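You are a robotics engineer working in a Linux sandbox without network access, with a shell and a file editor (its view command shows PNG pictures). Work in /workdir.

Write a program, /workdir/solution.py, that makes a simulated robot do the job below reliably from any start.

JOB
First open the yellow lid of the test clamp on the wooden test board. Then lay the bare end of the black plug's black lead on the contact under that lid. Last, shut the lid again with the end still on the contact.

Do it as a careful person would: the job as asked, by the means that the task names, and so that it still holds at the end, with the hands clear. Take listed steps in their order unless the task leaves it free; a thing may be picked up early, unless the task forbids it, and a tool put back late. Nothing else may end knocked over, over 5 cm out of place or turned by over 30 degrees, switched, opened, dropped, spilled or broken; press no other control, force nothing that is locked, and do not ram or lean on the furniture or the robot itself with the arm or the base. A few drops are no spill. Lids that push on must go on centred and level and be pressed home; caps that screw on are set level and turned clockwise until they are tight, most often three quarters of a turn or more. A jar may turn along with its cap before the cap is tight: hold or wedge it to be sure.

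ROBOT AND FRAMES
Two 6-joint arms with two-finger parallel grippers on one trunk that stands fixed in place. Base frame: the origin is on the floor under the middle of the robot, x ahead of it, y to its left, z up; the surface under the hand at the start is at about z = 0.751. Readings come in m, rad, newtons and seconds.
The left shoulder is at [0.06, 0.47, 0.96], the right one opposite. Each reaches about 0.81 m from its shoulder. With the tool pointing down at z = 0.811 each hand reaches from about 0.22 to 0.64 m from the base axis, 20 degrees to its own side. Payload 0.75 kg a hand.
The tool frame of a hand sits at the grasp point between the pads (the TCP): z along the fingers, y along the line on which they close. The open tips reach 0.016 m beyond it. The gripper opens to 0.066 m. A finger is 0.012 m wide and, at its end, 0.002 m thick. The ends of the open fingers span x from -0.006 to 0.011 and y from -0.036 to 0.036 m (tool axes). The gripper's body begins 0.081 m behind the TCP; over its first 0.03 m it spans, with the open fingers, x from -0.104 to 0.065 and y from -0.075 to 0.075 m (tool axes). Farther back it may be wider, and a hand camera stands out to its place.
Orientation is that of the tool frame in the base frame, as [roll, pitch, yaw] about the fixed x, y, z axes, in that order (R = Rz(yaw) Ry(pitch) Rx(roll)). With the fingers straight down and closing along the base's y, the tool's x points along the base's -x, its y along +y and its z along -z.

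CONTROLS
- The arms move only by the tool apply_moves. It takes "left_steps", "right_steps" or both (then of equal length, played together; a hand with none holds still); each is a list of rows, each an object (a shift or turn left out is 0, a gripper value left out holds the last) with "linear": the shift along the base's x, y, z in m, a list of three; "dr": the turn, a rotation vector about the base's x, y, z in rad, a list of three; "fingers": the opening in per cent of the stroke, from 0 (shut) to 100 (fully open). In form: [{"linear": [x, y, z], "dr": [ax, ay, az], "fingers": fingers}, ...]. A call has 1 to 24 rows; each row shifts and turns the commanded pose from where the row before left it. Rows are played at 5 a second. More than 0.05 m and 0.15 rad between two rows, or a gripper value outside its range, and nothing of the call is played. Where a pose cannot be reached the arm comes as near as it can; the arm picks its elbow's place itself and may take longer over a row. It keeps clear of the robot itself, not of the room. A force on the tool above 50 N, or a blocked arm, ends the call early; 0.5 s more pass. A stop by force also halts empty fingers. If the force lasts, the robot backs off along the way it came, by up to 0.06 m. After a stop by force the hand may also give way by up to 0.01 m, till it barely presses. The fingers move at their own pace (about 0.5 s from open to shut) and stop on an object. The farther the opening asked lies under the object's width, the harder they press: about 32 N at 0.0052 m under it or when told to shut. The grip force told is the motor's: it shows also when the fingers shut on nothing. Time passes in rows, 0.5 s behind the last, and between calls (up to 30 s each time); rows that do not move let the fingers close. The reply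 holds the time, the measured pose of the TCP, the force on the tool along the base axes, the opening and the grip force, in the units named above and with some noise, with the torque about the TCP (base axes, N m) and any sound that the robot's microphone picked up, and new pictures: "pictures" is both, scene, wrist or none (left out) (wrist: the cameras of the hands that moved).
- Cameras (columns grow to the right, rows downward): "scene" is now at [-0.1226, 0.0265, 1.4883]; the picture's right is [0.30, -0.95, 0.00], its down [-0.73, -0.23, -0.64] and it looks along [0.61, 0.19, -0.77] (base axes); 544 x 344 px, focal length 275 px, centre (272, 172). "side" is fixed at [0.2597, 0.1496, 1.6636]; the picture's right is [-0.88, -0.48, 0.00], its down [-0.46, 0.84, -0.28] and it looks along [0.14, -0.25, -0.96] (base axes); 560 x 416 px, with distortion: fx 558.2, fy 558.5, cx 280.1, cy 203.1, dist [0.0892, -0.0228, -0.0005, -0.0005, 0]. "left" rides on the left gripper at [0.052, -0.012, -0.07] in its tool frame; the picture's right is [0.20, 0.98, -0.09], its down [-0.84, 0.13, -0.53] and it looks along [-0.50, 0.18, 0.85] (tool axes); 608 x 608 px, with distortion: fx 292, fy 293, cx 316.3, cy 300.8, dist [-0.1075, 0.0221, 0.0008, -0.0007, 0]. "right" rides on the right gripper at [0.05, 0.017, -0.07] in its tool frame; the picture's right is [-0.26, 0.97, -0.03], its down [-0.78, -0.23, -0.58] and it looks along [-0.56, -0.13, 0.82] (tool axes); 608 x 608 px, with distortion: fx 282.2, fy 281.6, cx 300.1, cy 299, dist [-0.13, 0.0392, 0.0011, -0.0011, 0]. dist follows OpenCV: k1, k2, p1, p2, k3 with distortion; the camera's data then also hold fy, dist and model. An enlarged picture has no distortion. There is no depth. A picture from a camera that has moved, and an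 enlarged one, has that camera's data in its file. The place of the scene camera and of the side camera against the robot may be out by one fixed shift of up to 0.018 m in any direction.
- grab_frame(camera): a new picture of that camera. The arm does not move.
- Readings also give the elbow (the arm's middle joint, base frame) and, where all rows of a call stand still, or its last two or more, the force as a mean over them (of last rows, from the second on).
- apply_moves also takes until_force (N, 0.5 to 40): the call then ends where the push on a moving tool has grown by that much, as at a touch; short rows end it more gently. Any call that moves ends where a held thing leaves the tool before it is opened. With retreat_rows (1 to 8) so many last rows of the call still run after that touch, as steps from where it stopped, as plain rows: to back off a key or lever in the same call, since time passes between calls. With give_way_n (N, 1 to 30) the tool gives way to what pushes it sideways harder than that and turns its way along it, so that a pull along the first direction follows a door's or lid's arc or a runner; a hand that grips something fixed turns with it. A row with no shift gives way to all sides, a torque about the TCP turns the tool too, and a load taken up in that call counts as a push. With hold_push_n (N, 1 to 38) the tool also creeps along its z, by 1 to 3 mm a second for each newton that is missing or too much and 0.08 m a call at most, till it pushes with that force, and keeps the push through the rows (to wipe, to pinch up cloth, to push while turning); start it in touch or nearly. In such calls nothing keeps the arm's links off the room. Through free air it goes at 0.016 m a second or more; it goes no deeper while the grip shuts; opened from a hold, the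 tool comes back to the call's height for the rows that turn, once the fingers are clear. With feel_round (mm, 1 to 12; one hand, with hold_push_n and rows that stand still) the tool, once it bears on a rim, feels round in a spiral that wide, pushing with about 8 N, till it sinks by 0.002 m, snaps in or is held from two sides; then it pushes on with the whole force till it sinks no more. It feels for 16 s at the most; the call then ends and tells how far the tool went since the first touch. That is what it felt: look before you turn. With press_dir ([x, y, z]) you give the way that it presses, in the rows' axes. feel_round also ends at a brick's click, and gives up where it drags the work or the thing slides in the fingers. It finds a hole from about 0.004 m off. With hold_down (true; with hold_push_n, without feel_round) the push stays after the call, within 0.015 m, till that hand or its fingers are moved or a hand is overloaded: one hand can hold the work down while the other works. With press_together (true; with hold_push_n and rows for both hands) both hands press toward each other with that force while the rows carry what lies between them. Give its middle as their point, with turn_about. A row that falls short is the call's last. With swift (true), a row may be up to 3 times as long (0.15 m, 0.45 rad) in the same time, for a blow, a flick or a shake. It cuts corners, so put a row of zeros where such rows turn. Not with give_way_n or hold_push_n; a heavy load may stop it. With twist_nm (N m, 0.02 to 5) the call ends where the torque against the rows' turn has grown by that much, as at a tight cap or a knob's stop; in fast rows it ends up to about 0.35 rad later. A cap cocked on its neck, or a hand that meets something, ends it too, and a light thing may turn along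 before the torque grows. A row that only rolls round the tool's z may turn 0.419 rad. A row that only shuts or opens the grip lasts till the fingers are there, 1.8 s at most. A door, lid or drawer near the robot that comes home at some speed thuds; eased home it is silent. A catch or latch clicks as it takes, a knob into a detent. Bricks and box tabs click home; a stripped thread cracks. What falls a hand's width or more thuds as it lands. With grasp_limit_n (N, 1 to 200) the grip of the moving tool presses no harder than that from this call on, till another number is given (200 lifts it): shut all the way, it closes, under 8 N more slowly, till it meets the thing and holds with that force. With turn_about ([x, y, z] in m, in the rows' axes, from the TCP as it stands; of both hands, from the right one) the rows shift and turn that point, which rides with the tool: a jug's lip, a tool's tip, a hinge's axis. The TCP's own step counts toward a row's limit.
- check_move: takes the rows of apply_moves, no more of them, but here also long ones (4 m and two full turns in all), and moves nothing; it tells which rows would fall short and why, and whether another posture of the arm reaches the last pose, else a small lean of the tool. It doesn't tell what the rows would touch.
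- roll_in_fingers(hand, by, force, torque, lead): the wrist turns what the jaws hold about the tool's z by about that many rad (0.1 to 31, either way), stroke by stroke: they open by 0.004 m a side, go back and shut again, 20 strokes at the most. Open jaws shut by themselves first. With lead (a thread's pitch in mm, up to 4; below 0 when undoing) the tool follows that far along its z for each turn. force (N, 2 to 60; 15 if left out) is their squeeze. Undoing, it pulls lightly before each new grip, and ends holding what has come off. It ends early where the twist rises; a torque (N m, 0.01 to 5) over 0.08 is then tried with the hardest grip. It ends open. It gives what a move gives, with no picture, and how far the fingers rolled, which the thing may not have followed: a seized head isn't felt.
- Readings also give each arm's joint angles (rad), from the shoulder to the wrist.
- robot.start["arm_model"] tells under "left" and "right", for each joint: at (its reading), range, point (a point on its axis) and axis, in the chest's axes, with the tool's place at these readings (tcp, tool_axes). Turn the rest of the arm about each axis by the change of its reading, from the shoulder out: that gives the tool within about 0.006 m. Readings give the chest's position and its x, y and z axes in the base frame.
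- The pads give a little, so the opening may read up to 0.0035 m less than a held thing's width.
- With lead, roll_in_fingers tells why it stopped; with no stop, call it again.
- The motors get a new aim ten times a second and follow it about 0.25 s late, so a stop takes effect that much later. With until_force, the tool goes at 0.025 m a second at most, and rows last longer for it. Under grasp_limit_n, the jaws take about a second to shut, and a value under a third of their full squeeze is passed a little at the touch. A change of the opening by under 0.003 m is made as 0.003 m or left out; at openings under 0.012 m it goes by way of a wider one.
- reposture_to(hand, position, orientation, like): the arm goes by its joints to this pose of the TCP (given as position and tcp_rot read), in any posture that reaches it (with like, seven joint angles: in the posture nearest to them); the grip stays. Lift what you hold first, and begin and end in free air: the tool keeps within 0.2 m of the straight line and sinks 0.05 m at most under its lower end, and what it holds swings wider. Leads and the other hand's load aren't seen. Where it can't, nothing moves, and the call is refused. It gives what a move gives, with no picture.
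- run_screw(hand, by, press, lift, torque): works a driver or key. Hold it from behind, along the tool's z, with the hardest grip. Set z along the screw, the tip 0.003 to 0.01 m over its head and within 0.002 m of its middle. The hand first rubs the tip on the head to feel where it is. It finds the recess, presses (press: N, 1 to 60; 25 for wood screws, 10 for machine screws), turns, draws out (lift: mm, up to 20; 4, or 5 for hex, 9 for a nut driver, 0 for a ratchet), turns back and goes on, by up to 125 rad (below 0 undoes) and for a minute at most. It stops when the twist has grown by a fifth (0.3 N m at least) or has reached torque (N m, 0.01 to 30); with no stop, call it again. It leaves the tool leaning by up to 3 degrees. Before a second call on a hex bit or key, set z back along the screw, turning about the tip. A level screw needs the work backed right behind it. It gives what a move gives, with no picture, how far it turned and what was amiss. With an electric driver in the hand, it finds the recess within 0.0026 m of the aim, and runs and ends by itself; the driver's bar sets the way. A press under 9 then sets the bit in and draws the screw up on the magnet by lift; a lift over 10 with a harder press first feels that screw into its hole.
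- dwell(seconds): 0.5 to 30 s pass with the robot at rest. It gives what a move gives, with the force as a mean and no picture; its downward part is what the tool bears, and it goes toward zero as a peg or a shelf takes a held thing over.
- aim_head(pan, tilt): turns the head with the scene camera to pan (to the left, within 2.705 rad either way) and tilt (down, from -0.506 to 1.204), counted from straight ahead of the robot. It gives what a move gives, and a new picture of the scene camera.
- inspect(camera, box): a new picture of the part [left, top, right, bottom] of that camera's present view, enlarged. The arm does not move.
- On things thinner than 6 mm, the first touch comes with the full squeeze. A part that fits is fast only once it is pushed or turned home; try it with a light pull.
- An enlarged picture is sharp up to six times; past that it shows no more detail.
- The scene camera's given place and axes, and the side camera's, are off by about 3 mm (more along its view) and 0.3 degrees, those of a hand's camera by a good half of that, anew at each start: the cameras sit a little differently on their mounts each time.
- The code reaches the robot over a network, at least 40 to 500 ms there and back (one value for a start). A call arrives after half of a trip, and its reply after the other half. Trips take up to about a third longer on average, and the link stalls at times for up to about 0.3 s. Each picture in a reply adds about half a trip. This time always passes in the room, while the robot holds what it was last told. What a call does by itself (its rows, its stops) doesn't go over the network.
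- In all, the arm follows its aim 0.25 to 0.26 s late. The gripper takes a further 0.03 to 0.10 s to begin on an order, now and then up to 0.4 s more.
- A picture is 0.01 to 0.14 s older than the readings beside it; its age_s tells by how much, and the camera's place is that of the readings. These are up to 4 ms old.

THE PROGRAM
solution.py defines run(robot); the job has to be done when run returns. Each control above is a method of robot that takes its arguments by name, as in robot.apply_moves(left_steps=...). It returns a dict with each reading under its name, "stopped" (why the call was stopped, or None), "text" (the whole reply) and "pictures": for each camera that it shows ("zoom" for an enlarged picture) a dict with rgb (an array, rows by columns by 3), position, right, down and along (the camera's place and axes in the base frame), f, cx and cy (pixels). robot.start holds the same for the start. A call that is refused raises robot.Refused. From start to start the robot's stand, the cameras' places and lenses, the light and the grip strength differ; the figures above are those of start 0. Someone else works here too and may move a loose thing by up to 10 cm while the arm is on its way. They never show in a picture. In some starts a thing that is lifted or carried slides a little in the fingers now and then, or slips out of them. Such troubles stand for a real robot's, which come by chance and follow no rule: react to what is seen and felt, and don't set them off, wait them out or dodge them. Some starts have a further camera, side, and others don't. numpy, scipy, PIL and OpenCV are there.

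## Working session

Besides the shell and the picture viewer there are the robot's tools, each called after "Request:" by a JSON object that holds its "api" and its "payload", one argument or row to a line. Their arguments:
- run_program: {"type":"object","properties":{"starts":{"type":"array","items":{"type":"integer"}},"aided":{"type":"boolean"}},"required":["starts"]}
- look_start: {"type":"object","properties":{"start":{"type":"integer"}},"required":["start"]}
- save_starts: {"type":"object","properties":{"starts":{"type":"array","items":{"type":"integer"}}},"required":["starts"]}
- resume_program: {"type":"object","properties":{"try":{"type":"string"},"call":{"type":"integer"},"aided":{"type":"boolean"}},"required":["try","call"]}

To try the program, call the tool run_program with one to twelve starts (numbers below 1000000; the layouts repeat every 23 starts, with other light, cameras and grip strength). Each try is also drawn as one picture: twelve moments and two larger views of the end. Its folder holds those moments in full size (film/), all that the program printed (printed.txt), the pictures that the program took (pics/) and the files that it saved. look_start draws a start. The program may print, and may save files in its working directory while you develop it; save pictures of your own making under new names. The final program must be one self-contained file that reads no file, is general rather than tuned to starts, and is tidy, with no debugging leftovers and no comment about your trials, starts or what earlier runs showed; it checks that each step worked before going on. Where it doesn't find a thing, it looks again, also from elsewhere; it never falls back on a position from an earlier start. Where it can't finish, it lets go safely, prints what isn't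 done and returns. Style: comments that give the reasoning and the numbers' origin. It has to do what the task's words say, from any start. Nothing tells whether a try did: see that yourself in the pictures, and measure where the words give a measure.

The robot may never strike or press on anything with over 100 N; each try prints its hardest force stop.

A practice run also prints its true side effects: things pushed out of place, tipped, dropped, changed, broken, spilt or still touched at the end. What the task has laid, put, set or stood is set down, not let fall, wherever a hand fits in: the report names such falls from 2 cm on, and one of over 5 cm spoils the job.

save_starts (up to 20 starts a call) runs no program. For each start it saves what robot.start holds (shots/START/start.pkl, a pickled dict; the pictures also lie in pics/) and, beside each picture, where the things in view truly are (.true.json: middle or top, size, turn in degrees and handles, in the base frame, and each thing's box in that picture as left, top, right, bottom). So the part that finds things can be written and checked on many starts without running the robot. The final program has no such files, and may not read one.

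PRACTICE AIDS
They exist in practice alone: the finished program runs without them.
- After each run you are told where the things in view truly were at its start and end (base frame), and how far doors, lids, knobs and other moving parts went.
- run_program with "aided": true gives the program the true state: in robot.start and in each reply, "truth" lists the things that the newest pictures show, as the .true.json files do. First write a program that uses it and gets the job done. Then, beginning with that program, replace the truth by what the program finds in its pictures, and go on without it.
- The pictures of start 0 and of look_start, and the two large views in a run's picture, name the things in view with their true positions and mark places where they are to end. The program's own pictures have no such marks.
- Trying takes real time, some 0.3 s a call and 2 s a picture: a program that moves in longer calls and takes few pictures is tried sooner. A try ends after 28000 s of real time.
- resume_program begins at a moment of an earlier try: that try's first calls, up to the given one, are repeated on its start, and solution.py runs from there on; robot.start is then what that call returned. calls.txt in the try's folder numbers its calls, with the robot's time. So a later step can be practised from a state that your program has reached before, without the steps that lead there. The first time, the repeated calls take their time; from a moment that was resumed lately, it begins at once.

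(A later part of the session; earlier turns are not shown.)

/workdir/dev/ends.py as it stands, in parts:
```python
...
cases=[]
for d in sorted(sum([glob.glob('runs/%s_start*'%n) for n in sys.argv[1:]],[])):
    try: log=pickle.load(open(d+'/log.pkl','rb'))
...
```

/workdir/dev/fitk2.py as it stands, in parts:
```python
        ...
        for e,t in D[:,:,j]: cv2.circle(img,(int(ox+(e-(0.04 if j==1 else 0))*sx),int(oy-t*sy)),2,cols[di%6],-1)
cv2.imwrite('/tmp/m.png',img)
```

Request:
{"api": "run_program", "payload": {
  "starts": [1013,5207,18044,40961,77230,123457,250118,391002,512345,664019,808080,999331]
}}

```text
start 1013: the program ran to its end; ended at 173 s after 74 calls; force stops 0; side effects: none; picture: runs/027_start1013/film.png
truly, at the start (base frame, m): test clamp lid middle [0.46, 0.04, 0.798], turned to 14.6 degrees (shut 0.0, open 100.0); black lead end middle [0.581, -0.082, 0.753], turned 26.0 degrees; test clamp contact top [0.444, 0.039, 0.778], turned -84.0 degrees; blackened bulb middle [0.451, 0.15, 0.84], turned -84.0 degrees; black plug lead middle [0.508, -0.172, 0.754]; breaker switch middle [0.427, 0.318, 0.82], turned to -28.0 degrees (shut -28.0, open 28.0); black plug middle [0.484, -0.3, 0.758], turned -174.0 degrees; white lead end middle [0.435, 0.426, 0.753], turned -92.0 degrees; white plug middle [0.375, 0.463, 0.758], turned -174.0 degrees
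truly, at the end (base frame, m): test clamp lid middle [0.457, 0.04, 0.788], turned to 0.0 degrees (shut 0.0, open 100.0); black lead end middle [0.442, 0.037, 0.78], turned 53.0 degrees; test clamp contact top [0.444, 0.039, 0.778], turned -84.0 degrees; black plug middle [0.451, -0.201, 0.758], turned -153.0 degrees; breaker switch middle [0.427, 0.318, 0.82], turned to -28.0 degrees (shut -28.0, open 28.0); black plug lead middle [0.419, -0.074, 0.764]; blackened bulb middle [0.451, 0.15, 0.84], turned -84.0 degrees; white plug middle [0.375, 0.463, 0.758], turned -174.0 degrees; white lead end middle [0.435, 0.426, 0.753], turned -92.0 degrees; white plug lead middle [0.409, 0.54, 0.754]
truly, parts that move: test clamp lid turns from 0 (shut) to 100 (open) degrees: 14.6 at the start, 0 to 95.6 on the way, 0 at the end; breaker switch turns from -28 (shut) to 28 (open) degrees: -28 at the start, -28 to -28 on the way, -28 at the end
Done: the lid is shut, with the bare end on the contact under it.

start 5207: the program ran to its end; ended at 162 s after 73 calls; force stops 0; side effects: none; picture: runs/027_start5207/film.png
truly, at the start (base frame, m): test clamp lid middle [0.475, -0.089, 0.786], turned to -0.0 degrees (shut 0.0, open 100.0); black lead end middle [0.578, -0.229, 0.751], turned 17.0 degrees; test clamp contact top [0.462, -0.088, 0.776], turned -93.0 degrees; blackened bulb middle [0.486, 0.02, 0.838], turned -93.0 degrees; breaker switch middle [0.489, 0.191, 0.818], turned to -28.0 degrees (shut -28.0, open 28.0); black plug middle [0.449, -0.429, 0.756], turned 177.0 degrees; black plug lead middle [0.493, -0.306, 0.752]; white plug middle [0.46, 0.342, 0.756], turned 177.0 degrees
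truly, at the end (base frame, m): test clamp lid middle [0.475, -0.089, 0.786], turned to 0.1 degrees (shut 0.0, open 100.0); black lead end middle [0.459, -0.09, 0.778], turned 44.0 degrees; test clamp contact top [0.462, -0.088, 0.776], turned -93.0 degrees; black plug middle [0.432, -0.326, 0.756], turned -160.0 degrees; black plug lead middle [0.419, -0.196, 0.763]; breaker switch middle [0.489, 0.191, 0.818], turned to -28.0 degrees (shut -28.0, open 28.0); white plug middle [0.46, 0.342, 0.756], turned 177.0 degrees; white plug lead middle [0.505, 0.412, 0.752]
truly, parts that move: test clamp lid turns from 0 (shut) to 100 (open) degrees: -0 at the start, -0 to 96.5 on the way, 0.1 at the end; breaker switch turns from -28 (shut) to 28 (open) degrees: -28 at the start, -28 to -28 on the way, -28 at the end
Done: the lid is shut, with the bare end on the contact under it.

start 18044: the program ran to its end; ended at 150 s after 72 calls; force stops 0; side effects: none; picture: runs/027_start18044/film.png
truly, at the start (base frame, m): test clamp lid middle [0.442, -0.043, 0.795], turned to 17.5 degrees (shut 0.0, open 100.0); black lead end middle [0.539, -0.184, 0.748], turned 16.0 degrees; test clamp contact top [0.425, -0.042, 0.773], turned -94.0 degrees; blackened bulb middle [0.45, 0.066, 0.835], turned -94.0 degrees; breaker switch middle [0.455, 0.237, 0.815], turned to -28.0 degrees (shut -28.0, open 28.0); black plug lead middle [0.453, -0.26, 0.749]; black plug middle [0.408, -0.383, 0.753], turned 176.0 degrees; white plug middle [0.428, 0.388, 0.753], turned 176.0 degrees
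truly, at the end (base frame, m): test clamp lid middle [0.438, -0.043, 0.783], turned to 0.1 degrees (shut 0.0, open 100.0); black lead end middle [0.421, -0.043, 0.775], turned 42.0 degrees; test clamp contact top [0.425, -0.042, 0.773], turned -94.0 degrees; black plug middle [0.391, -0.278, 0.753], turned -160.0 degrees; black plug lead middle [0.379, -0.148, 0.76]; breaker switch middle [0.455, 0.237, 0.815], turned to -28.0 degrees (shut -28.0, open 28.0); white plug middle [0.428, 0.388, 0.753], turned 176.0 degrees; white plug lead middle [0.474, 0.458, 0.749]; blackened bulb middle [0.45, 0.066, 0.835], turned -94.0 degrees
truly, parts that move: test clamp lid turns from 0 (shut) to 100 (open) degrees: 17.5 at the start, 0.1 to 93.8 on the way, 0.1 at the end; breaker switch turns from -28 (shut) to 28 (open) degrees: -28 at the start, -28 to -28 on the way, -28 at the end
Done: the lid is shut, with the bare end on the contact under it.

start 40961: the program ran to its end; ended at 179 s after 73 calls; force stops 0; side effects: none; picture: runs/027_start40961/film.png
truly, at the start (base frame, m): test clamp lid middle [0.482, -0.002, 0.803], turned to 13.2 degrees (shut 0.0, open 100.0); black lead end middle [0.599, -0.127, 0.759], turned 24.0 degrees; test clamp contact top [0.466, -0.003, 0.784], turned -86.0 degrees; blackened bulb middle [0.476, 0.108, 0.846], turned -86.0 degrees; breaker switch middle [0.458, 0.278, 0.826], turned to -28.0 degrees (shut -28.0, open 28.0); white lead end middle [0.469, 0.385, 0.759], turned -94.0 degrees; white plug middle [0.411, 0.424, 0.764], turned -176.0 degrees; black plug lead middle [0.524, -0.215, 0.76]; black plug middle [0.496, -0.342, 0.764], turned -176.0 degrees
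truly, at the end (base frame, m): test clamp lid middle [0.479, -0.002, 0.794], turned to 0.1 degrees (shut 0.0, open 100.0); black lead end middle [0.459, 0.0, 0.786], turned 53.0 degrees; test clamp contact top [0.466, -0.003, 0.784], turned -86.0 degrees; black plug middle [0.465, -0.239, 0.764], turned -156.0 degrees; breaker switch middle [0.458, 0.278, 0.826], turned to -28.0 degrees (shut -28.0, open 28.0); black plug lead middle [0.436, -0.111, 0.771]; white plug middle [0.411, 0.424, 0.764], turned -176.0 degrees; white lead end middle [0.469, 0.385, 0.759], turned -94.0 degrees; blackened bulb middle [0.476, 0.108, 0.846], turned -86.0 degrees; white plug lead middle [0.447, 0.5, 0.76]
truly, parts that move: test clamp lid turns from 0 (shut) to 100 (open) degrees: 13.2 at the start, 0.1 to 96.7 on the way, 0.1 at the end; breaker switch turns from -28 (shut) to 28 (open) degrees: -28 at the start, -28 to -28 on the way, -28 at the end
Done: the lid is shut, with the bare end on the contact under it.

start 77230: the program ran to its end; ended at 166 s after 75 calls; force stops 0; side effects: none; picture: runs/027_start77230/film.png
truly, at the start (base frame, m): test clamp lid middle [0.455, -0.067, 0.796], turned to -0.0 degrees (shut 0.0, open 100.0); black lead end middle [0.556, -0.208, 0.761], turned 16.0 degrees; test clamp contact top [0.442, -0.066, 0.786], turned -94.0 degrees; blackened bulb middle [0.467, 0.043, 0.848], turned -94.0 degrees; breaker switch middle [0.472, 0.213, 0.829], turned to -28.0 degrees (shut -28.0, open 28.0); white lead end middle [0.498, 0.317, 0.761], turned -102.0 degrees; white plug middle [0.446, 0.364, 0.766], turned 176.0 degrees; black plug lead middle [0.47, -0.284, 0.762]; black plug middle [0.424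, -0.406, 0.766], turned 176.0 degrees; white plug lead middle [0.492, 0.434, 0.762]
truly, at the end (base frame, m): test clamp lid middle [0.455, -0.067, 0.796], turned to 0.0 degrees (shut 0.0, open 100.0); black lead end middle [0.436, -0.066, 0.788], turned 44.0 degrees; test clamp contact top [0.442, -0.066, 0.786], turned -94.0 degrees; black plug middle [0.409, -0.303, 0.766], turned -163.0 degrees; black plug lead middle [0.397, -0.173, 0.774]; breaker switch middle [0.472, 0.213, 0.829], turned to -28.0 degrees (shut -28.0, open 28.0); white plug middle [0.446, 0.364, 0.766], turned 176.0 degrees; white lead end middle [0.498, 0.317, 0.761], turned -102.0 degrees; white plug lead middle [0.492, 0.434, 0.762]
truly, parts that move: test clamp lid turns from 0 (shut) to 100 (open) degrees: -0 at the start, -0 to 98 on the way, 0 at the end; breaker switch turns from -28 (shut) to 28 (open) degrees: -28 at the start, -28 to -28 on the way, -28 at the end
Done: the lid is shut, with the bare end on the contact under it.

start 123457: the program ran to its end; ended at 162 s after 72 calls; force stops 0; side effects: none; picture: runs/027_start123457/film.png
truly, at the start (base frame, m): test clamp lid middle [0.466, 0.02, 0.789], turned to 14.8 degrees (shut 0.0, open 100.0); black lead end middle [0.585, -0.103, 0.743], turned 25.0 degrees; test clamp contact top [0.45, 0.019, 0.768], turned -85.0 degrees; blackened bulb middle [0.458, 0.13, 0.83], turned -85.0 degrees; breaker switch middle [0.437, 0.299, 0.81], turned to -28.0 degrees (shut -28.0, open 28.0); black plug lead middle [0.512, -0.192, 0.744]; white lead end middle [0.446, 0.406, 0.743], turned -93.0 degrees; white plug middle [0.387, 0.444, 0.748], turned -175.0 degrees; black plug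 middle [0.486, -0.32, 0.748], turned -175.0 degrees
truly, at the end (base frame, m): test clamp lid middle [0.463, 0.02, 0.778], turned to 0.0 degrees (shut 0.0, open 100.0); black lead end middle [0.445, 0.022, 0.77], turned 55.0 degrees; test clamp contact top [0.45, 0.019, 0.768], turned -85.0 degrees; black plug middle [0.452, -0.219, 0.748], turned -156.0 degrees; breaker switch middle [0.437, 0.299, 0.81], turned to -28.0 degrees (shut -28.0, open 28.0); black plug lead middle [0.424, -0.091, 0.755]; white plug middle [0.387, 0.444, 0.748], turned -175.0 degrees; blackened bulb middle [0.458, 0.13, 0.83], turned -85.0 degrees; white lead end middle [0.446, 0.406, 0.743], turned -93.0 degrees; white plug lead middle [0.421, 0.521, 0.744]
truly, parts that move: test clamp lid turns from 0 (shut) to 100 (open) degrees: 14.8 at the start, 0 to 96.4 on the way, 0 at the end; breaker switch turns from -28 (shut) to 28 (open) degrees: -28 at the start, -28 to -28 on the way, -28 at the end
Done: the lid is shut, with the bare end on the contact under it.

start 250118: the program ran to its end; ended at 174 s after 69 calls; force stops 0; side effects: none; picture: runs/027_start250118/film.png
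truly, at the start (base frame, m): test clamp lid middle [0.466, 0.02, 0.789], turned to 14.8 degrees (shut 0.0, open 100.0); black lead end middle [0.585, -0.103, 0.743], turned 25.0 degrees; test clamp contact top [0.45, 0.019, 0.768], turned -85.0 degrees; black plug lead middle [0.512, -0.192, 0.744]; blackened bulb middle [0.458, 0.13, 0.83], turned -85.0 degrees; black plug middle [0.486, -0.32, 0.748], turned -175.0 degrees; breaker switch middle [0.437, 0.299, 0.81], turned to -28.0 degrees (shut -28.0, open 28.0); white lead end middle [0.446, 0.406, 0.743], turned -93.0 degrees; white plug middle [0.387, 0.444, 0.748], turned -175.0 degrees
truly, at the end (base frame, m): test clamp lid middle [0.463, 0.02, 0.778], turned to 0.6 degrees (shut 0.0, open 100.0); black lead end middle [0.445, 0.019, 0.77], turned 54.0 degrees; test clamp contact top [0.45, 0.019, 0.768], turned -85.0 degrees; black plug middle [0.454, -0.22, 0.748], turned -153.0 degrees; breaker switch middle [0.437, 0.299, 0.81], turned to -28.0 degrees (shut -28.0, open 28.0); black plug lead middle [0.422, -0.092, 0.755]; white plug middle [0.387, 0.444, 0.748], turned -175.0 degrees; blackened bulb middle [0.458, 0.13, 0.83], turned -85.0 degrees; white lead end middle [0.446, 0.406, 0.743], turned -93.0 degrees; white plug lead middle [0.421, 0.521, 0.744]
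truly, parts that move: test clamp lid turns from 0 (shut) to 100 (open) degrees: 14.8 at the start, 0.1 to 96.7 on the way, 0.6 at the end; breaker switch turns from -28 (shut) to 28 (open) degrees: -28 at the start, -28 to -28 on the way, -28 at the end
Done: the lid is shut, with the bare end on the contact under it.

start 391002: the program ran to its end; ended at 158 s after 72 calls; force stops 0; side effects: none; picture: runs/027_start391002/film.png
truly, at the start (base frame, m): test clamp lid middle [0.423, -0.024, 0.791], turned to 18.6 degrees (shut 0.0, open 100.0); black lead end middle [0.532, -0.155, 0.743], turned 22.0 degrees; test clamp contact top [0.405, -0.024, 0.768], turned -89.0 degrees; blackened bulb middle [0.42, 0.086, 0.83], turned -89.0 degrees; black plug lead middle [0.454, -0.239, 0.744]; breaker switch middle [0.409, 0.256, 0.811], turned to -28.0 degrees (shut -28.0, open 28.0); black plug middle [0.42, -0.365, 0.748], turned -179.0 degrees; white lead end middle [0.425, 0.362, 0.743], turned -97.0 degrees
truly, at the end (base frame, m): test clamp lid middle [0.418, -0.024, 0.778], turned to 0.1 degrees (shut 0.0, open 100.0); black lead end middle [0.399, -0.027, 0.77], turned 49.0 degrees; test clamp contact top [0.405, -0.024, 0.768], turned -89.0 degrees; black plug middle [0.395, -0.265, 0.748], turned -155.0 degrees; breaker switch middle [0.409, 0.256, 0.811], turned to -28.0 degrees (shut -28.0, open 28.0); black plug lead middle [0.369, -0.136, 0.756]; white plug middle [0.368, 0.404, 0.748], turned -179.0 degrees; white lead end middle [0.425, 0.362, 0.743], turned -97.0 degrees; white plug lead middle [0.408, 0.478, 0.744]; blackened bulb middle [0.42, 0.086, 0.83], turned -89.0 degrees
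truly, parts that move: test clamp lid turns from 0 (shut) to 100 (open) degrees: 18.6 at the start, 0.1 to 96.3 on the way, 0.1 at the end; breaker switch turns from -28 (shut) to 28 (open) degrees: -28 at the start, -28 to -28 on the way, -28 at the end
Done: the lid is shut, with the bare end on the contact under it.

start 512345: the program ran to its end; ended at 153 s after 74 calls; force stops 0; side effects: none; picture: runs/027_start512345/film.png
truly, at the start (base frame, m): test clamp lid middle [0.416, -0.072, 0.802], turned to 15.8 degrees (shut 0.0, open 100.0); black lead end middle [0.51, -0.215, 0.756], turned 15.0 degrees; test clamp contact top [0.4, -0.071, 0.781], turned -96.0 degrees; blackened bulb middle [0.428, 0.037, 0.843], turned -96.0 degrees; breaker switch middle [0.437, 0.207, 0.824], turned to -28.0 degrees (shut -28.0, open 28.0); black plug lead middle [0.422, -0.289, 0.757]; black plug middle [0.373, -0.411, 0.761], turned 174.0 degrees; white plug middle [0.414, 0.359, 0.761], turned 174.0 degrees
truly, at the end (base frame, m): test clamp lid middle [0.412, -0.072, 0.791], turned to 0.0 degrees (shut 0.0, open 100.0); black lead end middle [0.396, -0.074, 0.783], turned 43.0 degrees; test clamp contact top [0.4, -0.071, 0.781], turned -96.0 degrees; black plug middle [0.361, -0.31, 0.761], turned -164.0 degrees; black plug lead middle [0.354, -0.179, 0.768]; breaker switch middle [0.437, 0.207, 0.824], turned to -28.0 degrees (shut -28.0, open 28.0); white plug middle [0.414, 0.359, 0.761], turned 174.0 degrees; white plug lead middle [0.462, 0.428, 0.757]
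truly, parts that move: test clamp lid turns from 0 (shut) to 100 (open) degrees: 15.8 at the start, 0 to 96.8 on the way, 0 at the end; breaker switch turns from -28 (shut) to 28 (open) degrees: -28 at the start, -28 to -28 on the way, -28 at the end
Done: the lid is shut, with the bare end on the contact under it.

start 664019: the program ran to its end; ended at 151 s after 72 calls; force stops 0; side effects: none; picture: runs/027_start664019/film.png
truly, at the start (base frame, m): test clamp lid middle [0.475, -0.089, 0.786], turned to -0.0 degrees (shut 0.0, open 100.0); black lead end middle [0.578, -0.229, 0.751], turned 17.0 degrees; test clamp contact top [0.462, -0.088, 0.776], turned -93.0 degrees; blackened bulb middle [0.486, 0.02, 0.838], turned -93.0 degrees; breaker switch middle [0.489, 0.191, 0.818], turned to -28.0 degrees (shut -28.0, open 28.0); black plug lead middle [0.493, -0.306, 0.752]; white lead end middle [0.514, 0.295, 0.751], turned -101.0 degrees; white plug middle [0.46, 0.342, 0.756], turned 177.0 degrees; black plug middle [0.449, -0.429, 0.756], turned 177.0 degrees; white plug lead middle [0.505, 0.412, 0.752]
truly, at the end (base frame, m): test clamp lid middle [0.475, -0.089, 0.786], turned to 0.1 degrees (shut 0.0, open 100.0); black lead end middle [0.459, -0.089, 0.778], turned 45.0 degrees; test clamp contact top [0.462, -0.088, 0.776], turned -93.0 degrees; black plug middle [0.435, -0.327, 0.756], turned -162.0 degrees; black plug lead middle [0.422, -0.196, 0.763]; breaker switch middle [0.489, 0.191, 0.818], turned to -28.0 degrees (shut -28.0, open 28.0); white plug middle [0.46, 0.342, 0.756], turned 177.0 degrees; white plug lead middle [0.505, 0.412, 0.752]
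truly, parts that move: test clamp lid turns from 0 (shut) to 100 (open) degrees: -0 at the start, -0 to 99.3 on the way, 0.1 at the end; breaker switch turns from -28 (shut) to 28 (open) degrees: -28 at the start, -28 to -28 on the way, -28 at the end
Done: the lid is shut, with the bare end on the contact under it.

start 808080: the program ran to its end; ended at 148 s after 68 calls; force stops 0; side effects: none; picture: runs/027_start808080/film.png
truly, at the start (base frame, m): test clamp lid middle [0.482, -0.002, 0.803], turned to 13.2 degrees (shut 0.0, open 100.0); black lead end middle [0.599, -0.127, 0.759], turned 24.0 degrees; test clamp contact top [0.466, -0.003, 0.784], turned -86.0 degrees; blackened bulb middle [0.476, 0.108, 0.846], turned -86.0 degrees; breaker switch middle [0.458, 0.277, 0.826], turned to -28.0 degrees (shut -28.0, open 28.0); black plug lead middle [0.524, -0.215, 0.76]; black plug middle [0.495, -0.343, 0.764], turned -176.0 degrees; white lead end middle [0.47, 0.384, 0.759], turned -94.0 degrees; white plug middle [0.411, 0.424, 0.764], turned -176.0 degrees
truly, at the end (base frame, m): test clamp lid middle [0.479, -0.002, 0.794], turned to 0.6 degrees (shut 0.0, open 100.0); black lead end middle [0.46, -0.003, 0.786], turned 54.0 degrees; test clamp contact top [0.466, -0.003, 0.784], turned -86.0 degrees; black plug middle [0.467, -0.243, 0.764], turned -158.0 degrees; breaker switch middle [0.458, 0.277, 0.826], turned to -28.0 degrees (shut -28.0, open 28.0); black plug lead middle [0.439, -0.114, 0.771]; white plug middle [0.411, 0.424, 0.764], turned -176.0 degrees; white lead end middle [0.47, 0.384, 0.759], turned -94.0 degrees; blackened bulb middle [0.476, 0.108, 0.846], turned -86.0 degrees; white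 plug lead middle [0.447, 0.499, 0.76]
truly, parts that move: test clamp lid turns from 0 (shut) to 100 (open) degrees: 13.2 at the start, 0.3 to 97 on the way, 0.6 at the end; breaker switch turns from -28 (shut) to 28 (open) degrees: -28 at the start, -28 to -28 on the way, -28 at the end
Done: the lid is shut, with the bare end on the contact under it.

start 999331: the program ran to its end; ended at 165 s after 74 calls; force stops 0; side effects: none; picture: runs/027_start999331/film.png
truly, at the start (base frame, m): test clamp lid middle [0.414, -0.018, 0.794], turned to -0.0 degrees (shut 0.0, open 100.0); black lead end middle [0.523, -0.153, 0.759], turned 19.0 degrees; test clamp contact top [0.401, -0.017, 0.784], turned -91.0 degrees; blackened bulb middle [0.42, 0.092, 0.846], turned -91.0 degrees; breaker switch middle [0.416, 0.262, 0.827], turned to -28.0 degrees (shut -28.0, open 28.0); black plug lead middle [0.441, -0.233, 0.76]; black plug middle [0.402, -0.359, 0.764], turned 179.0 degrees; white lead end middle [0.436, 0.368, 0.759], turned -99.0 degrees; white plug middle [0.38, 0.412, 0.764], turned 179.0 degrees
truly, at the end (base frame, m): test clamp lid middle [0.414, -0.018, 0.794], turned to 0.1 degrees (shut 0.0, open 100.0); black lead end middle [0.395, -0.018, 0.786], turned 49.0 degrees; test clamp contact top [0.401, -0.017, 0.784], turned -91.0 degrees; black plug middle [0.381, -0.258, 0.764], turned -162.0 degrees; breaker switch middle [0.416, 0.262, 0.827], turned to -28.0 degrees (shut -28.0, open 28.0); black plug lead middle [0.364, -0.127, 0.771]; white plug middle [0.38, 0.412, 0.764], turned 179.0 degrees; white lead end middle [0.436, 0.368, 0.759], turned -99.0 degrees; blackened bulb middle [0.42, 0.092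, 0.846], turned -91.0 degrees; white plug lead middle [0.423, 0.485, 0.76]
truly, parts that move: test clamp lid turns from 0 (shut) to 100 (open) degrees: -0 at the start, -0 to 97.1 on the way, 0.1 at the end; breaker switch turns from -28 (shut) to 28 (open) degrees: -28 at the start, -28 to -28 on the way, -28 at the end
Done: the lid is shut, with the bare end on the contact under it.
```

```bash
cd /workdir && cat > dev/endpics.py <<'EOF'
import sys,glob,cv2,numpy as np
t=[]
for d in sorted(glob.glob('runs/%s_start*'%sys.argv[1])):
    z=sorted(glob.glob(d+'/pics/*zoom*.png'))
    a,b=cv2.imread(z[-4]),cv2.imread(z[-2]);h,w=b.shape[:2];b=b[int(h*.3):int(h*.85),int(w*.35):int(w*.8)]
    im=np.vstack([cv2.resize(a,(230,170),interpolation=cv2.INTER_AREA),cv2.resize(b,(230,150),interpolation=cv2.INTER_AREA)])
    cv2.putText(im,d.split('start')[1],(4,16),0,0.5,(255,255,255),1);t.append(im)
cv2.imwrite('/tmp/m.png',np.vstack([np.hstack(t[i:i+6]) for i in (0,6)]))
EOF
python dev/endpics.py 027
```

```text
(no output)
```

View /tmp/m.png

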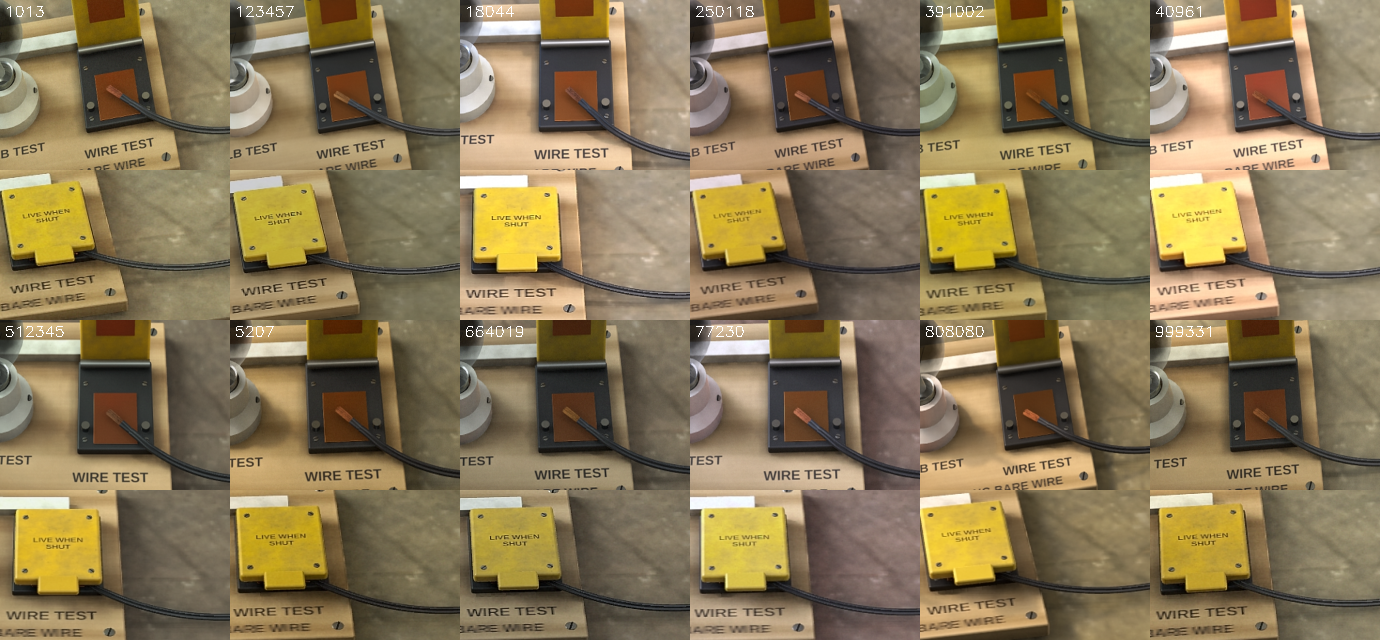

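Request:
{"api": "run_program", "payload": {
  "starts": [46000,69003,92005,138006,184007,276008,345010,460011,575013,690015,736017,920022]
}}

```text
start 46000: the program ran to its end; ended at 149 s after 71 calls; force stops 0; side effects: none; picture: runs/028_start46000/film.png
truly, at the start (base frame, m): test clamp lid middle [0.462, -0.013, 0.797], turned to 12.8 degrees (shut 0.0, open 100.0); black lead end middle [0.583, -0.134, 0.752], turned 26.0 degrees; test clamp contact top [0.447, -0.014, 0.778], turned -84.0 degrees; blackened bulb middle [0.453, 0.097, 0.84], turned -84.0 degrees; breaker switch middle [0.429, 0.265, 0.82], turned to -28.0 degrees (shut -28.0, open 28.0); black plug lead middle [0.511, -0.224, 0.754]; black plug middle [0.488, -0.353, 0.758], turned -174.0 degrees; white lead end middle [0.436, 0.373, 0.752], turned -92.0 degrees; white plug middle [0.376, 0.41, 0.758], turned -174.0 degrees
truly, at the end (base frame, m): test clamp lid middle [0.459, -0.013, 0.787], turned to 0.1 degrees (shut 0.0, open 100.0); black lead end middle [0.441, -0.015, 0.779], turned 54.0 degrees; test clamp contact top [0.447, -0.014, 0.778], turned -84.0 degrees; black plug middle [0.454, -0.253, 0.758], turned -153.0 degrees; breaker switch middle [0.429, 0.265, 0.82], turned to -28.0 degrees (shut -28.0, open 28.0); black plug lead middle [0.421, -0.126, 0.764]; white plug middle [0.376, 0.41, 0.758], turned -174.0 degrees; white lead end middle [0.436, 0.373, 0.752], turned -92.0 degrees; white plug lead middle [0.41, 0.487, 0.753]; blackened bulb middle [0.453, 0.097, 0.84], turned -84.0 degrees
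truly, parts that move: test clamp lid turns from 0 (shut) to 100 (open) degrees: 12.8 at the start, 0.1 to 95.9 on the way, 0.1 at the end; breaker switch turns from -28 (shut) to 28 (open) degrees: -28 at the start, -28 to -28 on the way, -28 at the end
Done: the lid is shut, with the bare end on the contact under it.

start 69003: the program ran to its end; ended at 244 s after 118 calls; force stops 0; side effects: none; picture: runs/028_start69003/film.png
truly, at the start (base frame, m): test clamp lid middle [0.457, 0.032, 0.795], turned to -0.0 degrees (shut 0.0, open 100.0); black lead end middle [0.584, -0.087, 0.76], turned 27.0 degrees; test clamp contact top [0.445, 0.03, 0.785], turned -83.0 degrees; blackened bulb middle [0.448, 0.142, 0.847], turned -83.0 degrees; breaker switch middle [0.42, 0.31, 0.828], turned to -28.0 degrees (shut -28.0, open 28.0); black plug lead middle [0.514, -0.178, 0.761]; black plug middle [0.493, -0.307, 0.765], turned -173.0 degrees; white lead end middle [0.425, 0.417, 0.76], turned -91.0 degrees
truly, at the end (base frame, m): test clamp lid middle [0.457, 0.032, 0.795], turned to 0.1 degrees (shut 0.0, open 100.0); black lead end middle [0.44, 0.028, 0.787], turned 56.0 degrees; test clamp contact top [0.445, 0.03, 0.785], turned -83.0 degrees; breaker switch middle [0.42, 0.31, 0.828], turned to -28.0 degrees (shut -28.0, open 28.0); black plug middle [0.459, -0.211, 0.765], turned -153.0 degrees; black plug lead middle [0.424, -0.084, 0.772]; white plug middle [0.365, 0.453, 0.765], turned -173.0 degrees; blackened bulb middle [0.448, 0.142, 0.847], turned -83.0 degrees; white lead end middle [0.425, 0.417, 0.76], turned -91.0 degrees; white plug lead middle [0.396, 0.531, 0.761]
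truly, parts that move: test clamp lid turns from 0 (shut) to 100 (open) degrees: -0 at the start, -0 to 94.5 on the way, 0.1 at the end; breaker switch turns from -28 (shut) to 28 (open) degrees: -28 at the start, -28 to -28 on the way, -28 at the end; lighter key slides from 0 (shut) to 4 (open) mm: -0 at the start, -0 to -0 on the way, -0 at the end
The right arm stopped in row 4 (right hand): the held thing left the tool; the commanded pose is now the measured one
The right arm stopped in row 8 (right hand): the held thing left the tool; the commanded pose is now the measured one
Done: the lid is shut, with the bare end on the contact under it.

start 92005: the program ran to its end; ended at 153 s after 73 calls; force stops 0; side effects: none; picture: runs/028_start92005/film.png
truly, at the start (base frame, m): test clamp lid middle [0.513, -0.06, 0.794], turned to 13.7 degrees (shut 0.0, open 100.0); black lead end middle [0.623, -0.191, 0.749], turned 21.0 degrees; test clamp contact top [0.497, -0.061, 0.775], turned -89.0 degrees; blackened bulb middle [0.512, 0.05, 0.837], turned -89.0 degrees; breaker switch middle [0.502, 0.219, 0.817], turned to -28.0 degrees (shut -28.0, open 28.0); white lead end middle [0.518, 0.326, 0.749], turned -97.0 degrees; white plug middle [0.461, 0.368, 0.755], turned -179.0 degrees
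truly, at the end (base frame, m): test clamp lid middle [0.51, -0.06, 0.784], turned to 0.0 degrees (shut 0.0, open 100.0); black lead end middle [0.495, -0.061, 0.776], turned 50.0 degrees; test clamp contact top [0.497, -0.061, 0.775], turned -89.0 degrees; black plug middle [0.486, -0.301, 0.755], turned -159.0 degrees; black plug lead middle [0.465, -0.171, 0.761]; breaker switch middle [0.502, 0.219, 0.817], turned to -28.0 degrees (shut -28.0, open 28.0); white plug middle [0.461, 0.368, 0.755], turned -179.0 degrees
truly, parts that move: test clamp lid turns from 0 (shut) to 100 (open) degrees: 13.7 at the start, 0 to 96.3 on the way, 0 at the end; breaker switch turns from -28 (shut) to 28 (open) degrees: -28 at the start, -28 to -28 on the way, -28 at the end
Done: the lid is shut, with the bare end on the contact under it.

start 138006: the program ran to its end; ended at 154 s after 71 calls; force stops 0; side effects: none; picture: runs/028_start138006/film.png
truly, at the start (base frame, m): test clamp lid middle [0.421, -0.035, 0.803], turned to 18.6 degrees (shut 0.0, open 100.0); black lead end middle [0.515, -0.177, 0.755], turned 15.0 degrees; test clamp contact top [0.404, -0.033, 0.78], turned -95.0 degrees; blackened bulb middle [0.431, 0.075, 0.842], turned -95.0 degrees; breaker switch middle [0.44, 0.245, 0.822], turned to -28.0 degrees (shut -28.0, open 28.0); black plug lead middle [0.428, -0.251, 0.756]; black plug middle [0.38, -0.373, 0.76], turned 175.0 degrees; white lead end middle [0.468, 0.349, 0.755], turned -103.0 degrees; white plug middle [0.416, 0.397, 0.76], turned 175.0 degrees
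truly, at the end (base frame, m): test clamp lid middle [0.417, -0.034, 0.79], turned to 0.2 degrees (shut 0.0, open 100.0); black lead end middle [0.399, -0.032, 0.782], turned 43.0 degrees; test clamp contact top [0.404, -0.033, 0.78], turned -95.0 degrees; black plug middle [0.363, -0.268, 0.76], turned -164.0 degrees; breaker switch middle [0.44, 0.245, 0.822], turned to -28.0 degrees (shut -28.0, open 28.0); black plug lead middle [0.356, -0.137, 0.767]; white plug middle [0.416, 0.397, 0.76], turned 175.0 degrees; white lead end middle [0.468, 0.349, 0.755], turned -103.0 degrees; blackened bulb middle [0.431, 0.075, 0.842], turned -95.0 degrees; white plug lead middle [0.464, 0.466, 0.755]
truly, parts that move: test clamp lid turns from 0 (shut) to 100 (open) degrees: 18.6 at the start, 0.1 to 96.1 on the way, 0.2 at the end; breaker switch turns from -28 (shut) to 28 (open) degrees: -28 at the start, -28 to -28 on the way, -28 at the end
Done: the lid is shut, with the bare end on the contact under it.

start 184007: the program ran to its end; ended at 156 s after 69 calls; force stops 0; side effects: none; picture: runs/028_start184007/film.png
truly, at the start (base frame, m): test clamp lid middle [0.5, -0.06, 0.79], turned to 16.0 degrees (shut 0.0, open 100.0); black lead end middle [0.604, -0.196, 0.744], turned 19.0 degrees; test clamp contact top [0.484, -0.06, 0.769], turned -92.0 degrees; blackened bulb middle [0.504, 0.05, 0.831], turned -92.0 degrees; breaker switch middle [0.501, 0.22, 0.811], turned to -28.0 degrees (shut -28.0, open 28.0); black plug lead middle [0.521, -0.276, 0.745]; white plug middle [0.468, 0.37, 0.749], turned 178.0 degrees; black plug middle [0.481, -0.401, 0.749], turned 178.0 degrees
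truly, at the end (base frame, m): test clamp lid middle [0.496, -0.06, 0.779], turned to 0.1 degrees (shut 0.0, open 100.0); black lead end middle [0.478, -0.063, 0.771], turned 45.0 degrees; test clamp contact top [0.484, -0.06, 0.769], turned -92.0 degrees; black plug middle [0.461, -0.299, 0.749], turned -157.0 degrees; black plug lead middle [0.441, -0.17, 0.755]; breaker switch middle [0.501, 0.22, 0.811], turned to -28.0 degrees (shut -28.0, open 28.0); white plug middle [0.468, 0.37, 0.749], turned 178.0 degrees
truly, parts that move: test clamp lid turns from 0 (shut) to 100 (open) degrees: 16 at the start, 0.1 to 98.8 on the way, 0.1 at the end; breaker switch turns from -28 (shut) to 28 (open) degrees: -28 at the start, -28 to -28 on the way, -28 at the end
Done: the lid is shut, with the bare end on the contact under it.

start 276008: the program ran to its end; ended at 165 s after 74 calls; force stops 0; side effects: none; picture: runs/028_start276008/film.png
truly, at the start (base frame, m): test clamp lid middle [0.449, -0.011, 0.783], turned to -0.0 degrees (shut 0.0, open 100.0); black lead end middle [0.56, -0.144, 0.748], turned 20.0 degrees; test clamp contact top [0.436, -0.011, 0.773], turned -90.0 degrees; blackened bulb middle [0.454, 0.099, 0.835], turned -90.0 degrees; breaker switch middle [0.448, 0.269, 0.815], turned to -28.0 degrees (shut -28.0, open 28.0); black plug lead middle [0.479, -0.226, 0.749]; black plug middle [0.442, -0.352, 0.753], turned 180.0 degrees; white lead end middle [0.466, 0.375, 0.748], turned -98.0 degrees; white plug middle [0.41, 0.418, 0.753], turned 180.0 degrees; white plug lead middle [0.452, 0.492, 0.749]; black sign panel offcut middle [0.782, 0.052, 0.747], turned -90.0 degrees
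truly, at the end (base frame, m): test clamp lid middle [0.449, -0.011, 0.783], turned to 0.0 degrees (shut 0.0, open 100.0); black lead end middle [0.43, -0.009, 0.775], turned 49.0 degrees; test clamp contact top [0.436, -0.011, 0.773], turned -90.0 degrees; black plug middle [0.419, -0.248, 0.753], turned -159.0 degrees; breaker switch middle [0.448, 0.269, 0.815], turned to -28.0 degrees (shut -28.0, open 28.0); black plug lead middle [0.399, -0.118, 0.759]; white plug middle [0.41, 0.418, 0.753], turned 180.0 degrees; white lead end middle [0.466, 0.375, 0.748], turned -98.0 degrees; blackened bulb middle [0.454, 0.099, 0.835], turned -90.0 degrees; white plug lead middle [0.452, 0.492, 0.749]
truly, parts that move: test clamp lid turns from 0 (shut) to 100 (open) degrees: -0 at the start, -0 to 95.3 on the way, 0 at the end; breaker switch turns from -28 (shut) to 28 (open) degrees: -28 at the start, -28 to -28 on the way, -28 at the end; lighter key slides from 0 (shut) to 4 (open) mm: -0 at the start, -0 to -0 on the way, -0 at the end
Done: the lid is shut, with the bare end on the contact under it.

start 345010: the program ran to its end; ended at 182 s after 74 calls; force stops 0; side effects: none; picture: runs/028_start345010/film.png
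truly, at the start (base frame, m): test clamp lid middle [0.469, -0.042, 0.784], turned to -0.0 degrees (shut 0.0, open 100.0); black lead end middle [0.569, -0.184, 0.749], turned 15.0 degrees; test clamp contact top [0.457, -0.041, 0.774], turned -95.0 degrees; blackened bulb middle [0.483, 0.068, 0.836], turned -95.0 degrees; breaker switch middle [0.491, 0.238, 0.816], turned to -28.0 degrees (shut -28.0, open 28.0); black plug lead middle [0.481, -0.259, 0.75]; black plug middle [0.434, -0.381, 0.754], turned 175.0 degrees
truly, at the end (base frame, m): test clamp lid middle [0.469, -0.042, 0.784], turned to 0.0 degrees (shut 0.0, open 100.0); black lead end middle [0.446, -0.043, 0.776], turned 43.0 degrees; test clamp contact top [0.457, -0.041, 0.774], turned -95.0 degrees; black plug middle [0.418, -0.278, 0.754], turned -158.0 degrees; black plug lead middle [0.404, -0.148, 0.76]; breaker switch middle [0.491, 0.238, 0.816], turned to -28.0 degrees (shut -28.0, open 28.0); white plug middle [0.466, 0.389, 0.754], turned 175.0 degrees
truly, parts that move: test clamp lid turns from 0 (shut) to 100 (open) degrees: -0 at the start, -0 to 96.7 on the way, 0 at the end; breaker switch turns from -28 (shut) to 28 (open) degrees: -28 at the start, -28 to -28 on the way, -28 at the end
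Done: the lid is shut, with the bare end on the contact under it.

start 460011: the program ran to its end; ended at 173 s after 71 calls; force stops 0; side effects: none; picture: runs/028_start460011/film.png
truly, at the start (base frame, m): test clamp lid middle [0.448, -0.103, 0.791], turned to -0.0 degrees (shut 0.0, open 100.0); black lead end middle [0.544, -0.248, 0.756], turned 14.0 degrees; test clamp contact top [0.436, -0.101, 0.781], turned -96.0 degrees; blackened bulb middle [0.465, 0.006, 0.843], turned -96.0 degrees; breaker switch middle [0.477, 0.176, 0.823], turned to -28.0 degrees (shut -28.0, open 28.0); black plug middle [0.404, -0.441, 0.761], turned 174.0 degrees; black plug lead middle [0.454, -0.32, 0.757]; white lead end middle [0.507, 0.279, 0.756], turned -104.0 degrees; white plug middle [0.456, 0.328, 0.761], turned 174.0 degrees
truly, at the end (base frame, m): test clamp lid middle [0.448, -0.103, 0.791], turned to 0.5 degrees (shut 0.0, open 100.0); black lead end middle [0.43, -0.1, 0.783], turned 44.0 degrees; test clamp contact top [0.436, -0.101, 0.781], turned -96.0 degrees; black plug middle [0.393, -0.338, 0.761], turned -170.0 degrees; black plug lead middle [0.389, -0.206, 0.768]; white plug middle [0.456, 0.328, 0.761], turned 174.0 degrees; breaker switch middle [0.477, 0.176, 0.823], turned to -28.0 degrees (shut -28.0, open 28.0); white plug lead middle [0.505, 0.396, 0.757]
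truly, parts that move: test clamp lid turns from 0 (shut) to 100 (open) degrees: -0 at the start, -0 to 98.1 on the way, 0.5 at the end; breaker switch turns from -28 (shut) to 28 (open) degrees: -28 at the start, -28 to -28 on the way, -28 at the end
Done: the lid is shut, with the bare end on the contact under it.

start 575013: the program ran to its end; ended at 157 s after 70 calls; force stops 0; side effects: none; picture: runs/028_start575013/film.png
truly, at the start (base frame, m): test clamp lid middle [0.432, -0.041, 0.797], turned to 13.5 degrees (shut 0.0, open 100.0); black lead end middle [0.544, -0.17, 0.752], turned 22.0 degrees; test clamp contact top [0.417, -0.041, 0.778], turned -88.0 degrees; blackened bulb middle [0.431, 0.069, 0.839], turned -88.0 degrees; breaker switch middle [0.419, 0.239, 0.82], turned to -28.0 degrees (shut -28.0, open 28.0); black plug lead middle [0.466, -0.255, 0.753]; black plug middle [0.434, -0.382, 0.757], turned -178.0 degrees; white lead end middle [0.434, 0.346, 0.752], turned -96.0 degrees; white plug middle [0.377, 0.387, 0.757], turned -178.0 degrees
truly, at the end (base frame, m): test clamp lid middle [0.43, -0.041, 0.787], turned to 0.0 degrees (shut 0.0, open 100.0); black lead end middle [0.411, -0.046, 0.779], turned 48.0 degrees; test clamp contact top [0.417, -0.041, 0.778], turned -88.0 degrees; black plug middle [0.406, -0.283, 0.757], turned -154.0 degrees; breaker switch middle [0.419, 0.239, 0.82], turned to -28.0 degrees (shut -28.0, open 28.0); black plug lead middle [0.38, -0.155, 0.764]; white plug middle [0.377, 0.387, 0.757], turned -178.0 degrees; white lead end middle [0.434, 0.346, 0.752], turned -96.0 degrees; white plug lead middle [0.415, 0.462, 0.753]; blackened bulb middle [0.431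, 0.069, 0.839], turned -88.0 degrees
truly, parts that move: test clamp lid turns from 0 (shut) to 100 (open) degrees: 13.5 at the start, 0 to 96.8 on the way, 0 at the end; breaker switch turns from -28 (shut) to 28 (open) degrees: -28 at the start, -28 to -28 on the way, -28 at the end
Done: the lid is shut, with the bare end on the contact under it.

start 690015: the program ran to its end; ended at 164 s after 70 calls; force stops 0; side effects: none; picture: runs/028_start690015/film.png
truly, at the start (base frame, m): test clamp lid middle [0.408, -0.07, 0.788], turned to -0.0 degrees (shut 0.0, open 100.0); black lead end middle [0.504, -0.214, 0.753], turned 14.0 degrees; test clamp contact top [0.395, -0.068, 0.778], turned -96.0 degrees; blackened bulb middle [0.424, 0.039, 0.84], turned -96.0 degrees; breaker switch middle [0.435, 0.209, 0.821], turned to -28.0 degrees (shut -28.0, open 28.0); black plug lead middle [0.416, -0.287, 0.754]; black plug middle [0.366, -0.408, 0.758], turned 174.0 degrees; white plug middle [0.412, 0.361, 0.758], turned 174.0 degrees; black sign panel offcut middle [0.745, -0.04, 0.753], turned -96.0 degrees
truly, at the end (base frame, m): test clamp lid middle [0.408, -0.07, 0.788], turned to 0.2 degrees (shut 0.0, open 100.0); black lead end middle [0.389, -0.073, 0.78], turned 42.0 degrees; test clamp contact top [0.395, -0.068, 0.778], turned -96.0 degrees; black plug middle [0.355, -0.308, 0.758], turned -166.0 degrees; black plug lead middle [0.347, -0.177, 0.764]; breaker switch middle [0.435, 0.209, 0.821], turned to -28.0 degrees (shut -28.0, open 28.0); white plug middle [0.412, 0.361, 0.758], turned 174.0 degrees; white plug lead middle [0.461, 0.43, 0.754]
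truly, parts that move: test clamp lid turns from 0 (shut) to 100 (open) degrees: -0 at the start, -0 to 94.6 on the way, 0.2 at the end; breaker switch turns from -28 (shut) to 28 (open) degrees: -28 at the start, -28 to -28 on the way, -28 at the end
Done: the lid is shut, with the bare end on the contact under it.

start 736017: the program ran to its end; ended at 154 s after 73 calls; force stops 0; side effects: none; picture: runs/028_start736017/film.png
truly, at the start (base frame, m): test clamp lid middle [0.441, -0.012, 0.797], turned to 15.5 degrees (shut 0.0, open 100.0); black lead end middle [0.562, -0.132, 0.751], turned 27.0 degrees; test clamp contact top [0.425, -0.013, 0.777], turned -84.0 degrees; blackened bulb middle [0.429, 0.098, 0.839], turned -84.0 degrees; breaker switch middle [0.404, 0.266, 0.819], turned to -28.0 degrees (shut -28.0, open 28.0); black plug lead middle [0.492, -0.223, 0.753]; white lead end middle [0.41, 0.374, 0.751], turned -92.0 degrees; black plug middle [0.469, -0.351, 0.757], turned -174.0 degrees; white plug middle [0.349, 0.41, 0.757], turned -174.0 degrees
truly, at the end (base frame, m): test clamp lid middle [0.437, -0.012, 0.786], turned to 0.1 degrees (shut 0.0, open 100.0); black lead end middle [0.418, -0.015, 0.778], turned 55.0 degrees; test clamp contact top [0.425, -0.013, 0.777], turned -84.0 degrees; black plug middle [0.435, -0.253, 0.757], turned -151.0 degrees; breaker switch middle [0.404, 0.266, 0.819], turned to -28.0 degrees (shut -28.0, open 28.0); black plug lead middle [0.399, -0.127, 0.764]; white plug middle [0.349, 0.41, 0.757], turned -174.0 degrees; white lead end middle [0.41, 0.374, 0.751], turned -92.0 degrees; blackened bulb middle [0.429, 0.098, 0.839], turned -84.0 degrees; white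 plug lead middle [0.382, 0.487, 0.752]
truly, parts that move: test clamp lid turns from 0 (shut) to 100 (open) degrees: 15.5 at the start, 0.1 to 96.1 on the way, 0.1 at the end; breaker switch turns from -28 (shut) to 28 (open) degrees: -28 at the start, -28 to -28 on the way, -28 at the end
Done: the lid is shut, with the bare end on the contact under it.

start 920022: the program ran to its end; ended at 181 s after 73 calls; force stops 0; side effects: none; picture: runs/028_start920022/film.png
truly, at the start (base frame, m): test clamp lid middle [0.453, 0.001, 0.787], turned to 11.5 degrees (shut 0.0, open 100.0); black lead end middle [0.574, -0.122, 0.744], turned 26.0 degrees; test clamp contact top [0.439, -0.001, 0.769], turned -85.0 degrees; blackened bulb middle [0.446, 0.11, 0.831], turned -85.0 degrees; breaker switch middle [0.423, 0.279, 0.811], turned to -28.0 degrees (shut -28.0, open 28.0); black plug lead middle [0.501, -0.211, 0.745]; black plug middle [0.476, -0.34, 0.749], turned -175.0 degrees; white lead end middle [0.432, 0.386, 0.744], turned -93.0 degrees; white plug middle [0.372, 0.424, 0.749], turned -175.0 degrees
truly, at the end (base frame, m): test clamp lid middle [0.451, 0.0, 0.779], turned to 0.0 degrees (shut 0.0, open 100.0); black lead end middle [0.436, -0.001, 0.771], turned 54.0 degrees; test clamp contact top [0.439, -0.001, 0.769], turned -85.0 degrees; black plug middle [0.446, -0.24, 0.749], turned -154.0 degrees; breaker switch middle [0.423, 0.279, 0.811], turned to -28.0 degrees (shut -28.0, open 28.0); black plug lead middle [0.414, -0.112, 0.755]; white plug middle [0.372, 0.424, 0.749], turned -175.0 degrees; white lead end middle [0.432, 0.386, 0.744], turned -93.0 degrees; blackened bulb middle [0.446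, 0.11, 0.831], turned -85.0 degrees; white plug lead middle [0.407, 0.501, 0.745]
truly, parts that move: test clamp lid turns from 0 (shut) to 100 (open) degrees: 11.5 at the start, 0 to 96.3 on the way, 0 at the end; breaker switch turns from -28 (shut) to 28 (open) degrees: -28 at the start, -28 to -28 on the way, -28 at the end
Done: the lid is shut, with the bare end on the contact under it.
```

```bash
cd /workdir && python dev/endpics.py 028; cmp solution.py dev/core.py && echo same; grep -n -i -E 'left the tool|thud' runs/028_start69003/calls.txt | cut -c1-160; sed -n '34,40p' runs/028_start69003/calls.txt | cut -c1-110
```

```text
same
34 72.4 s apply_moves
35 73.7 s apply_moves
36 75.0 s apply_moves
37 76.2 s apply_moves
38 77.7 s apply_moves
39 80.0 s apply_moves
40 81.8 s apply_moves
```

View /tmp/m.png

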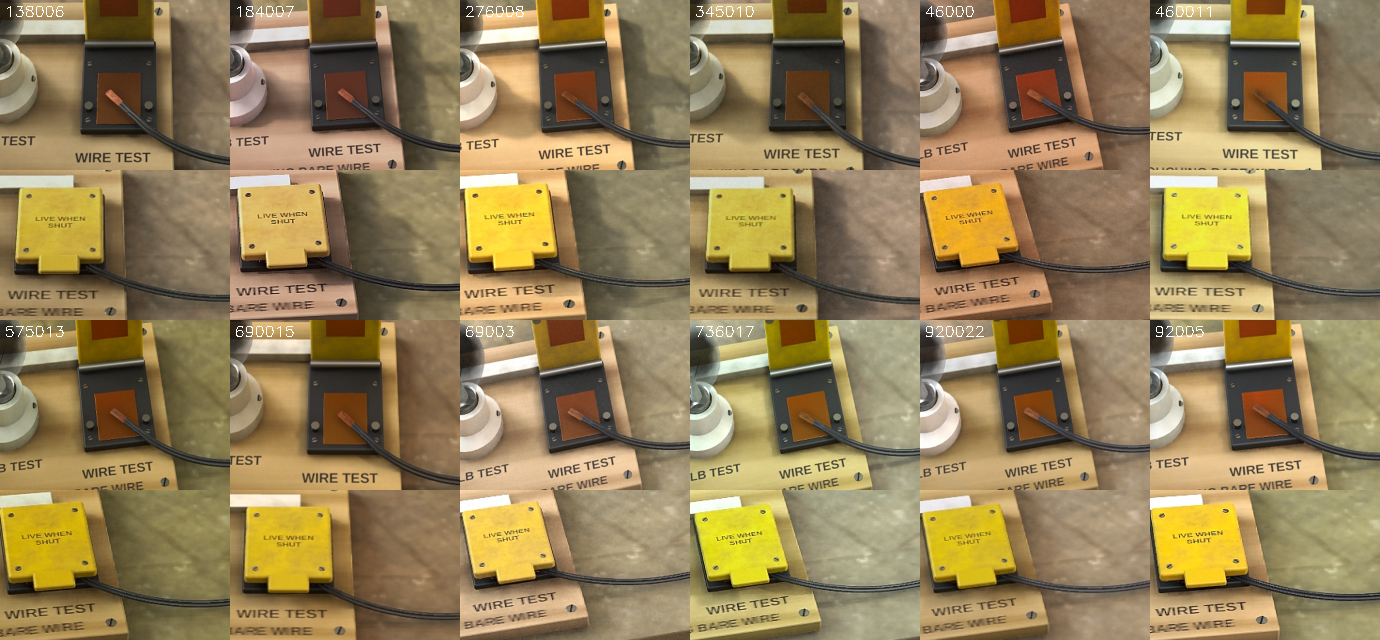

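```bash
cd /workdir && cp solution.py dev/final_v1.py && cat dev/core.py dev/tail.py > solution.py
```

```text
(no output)
```

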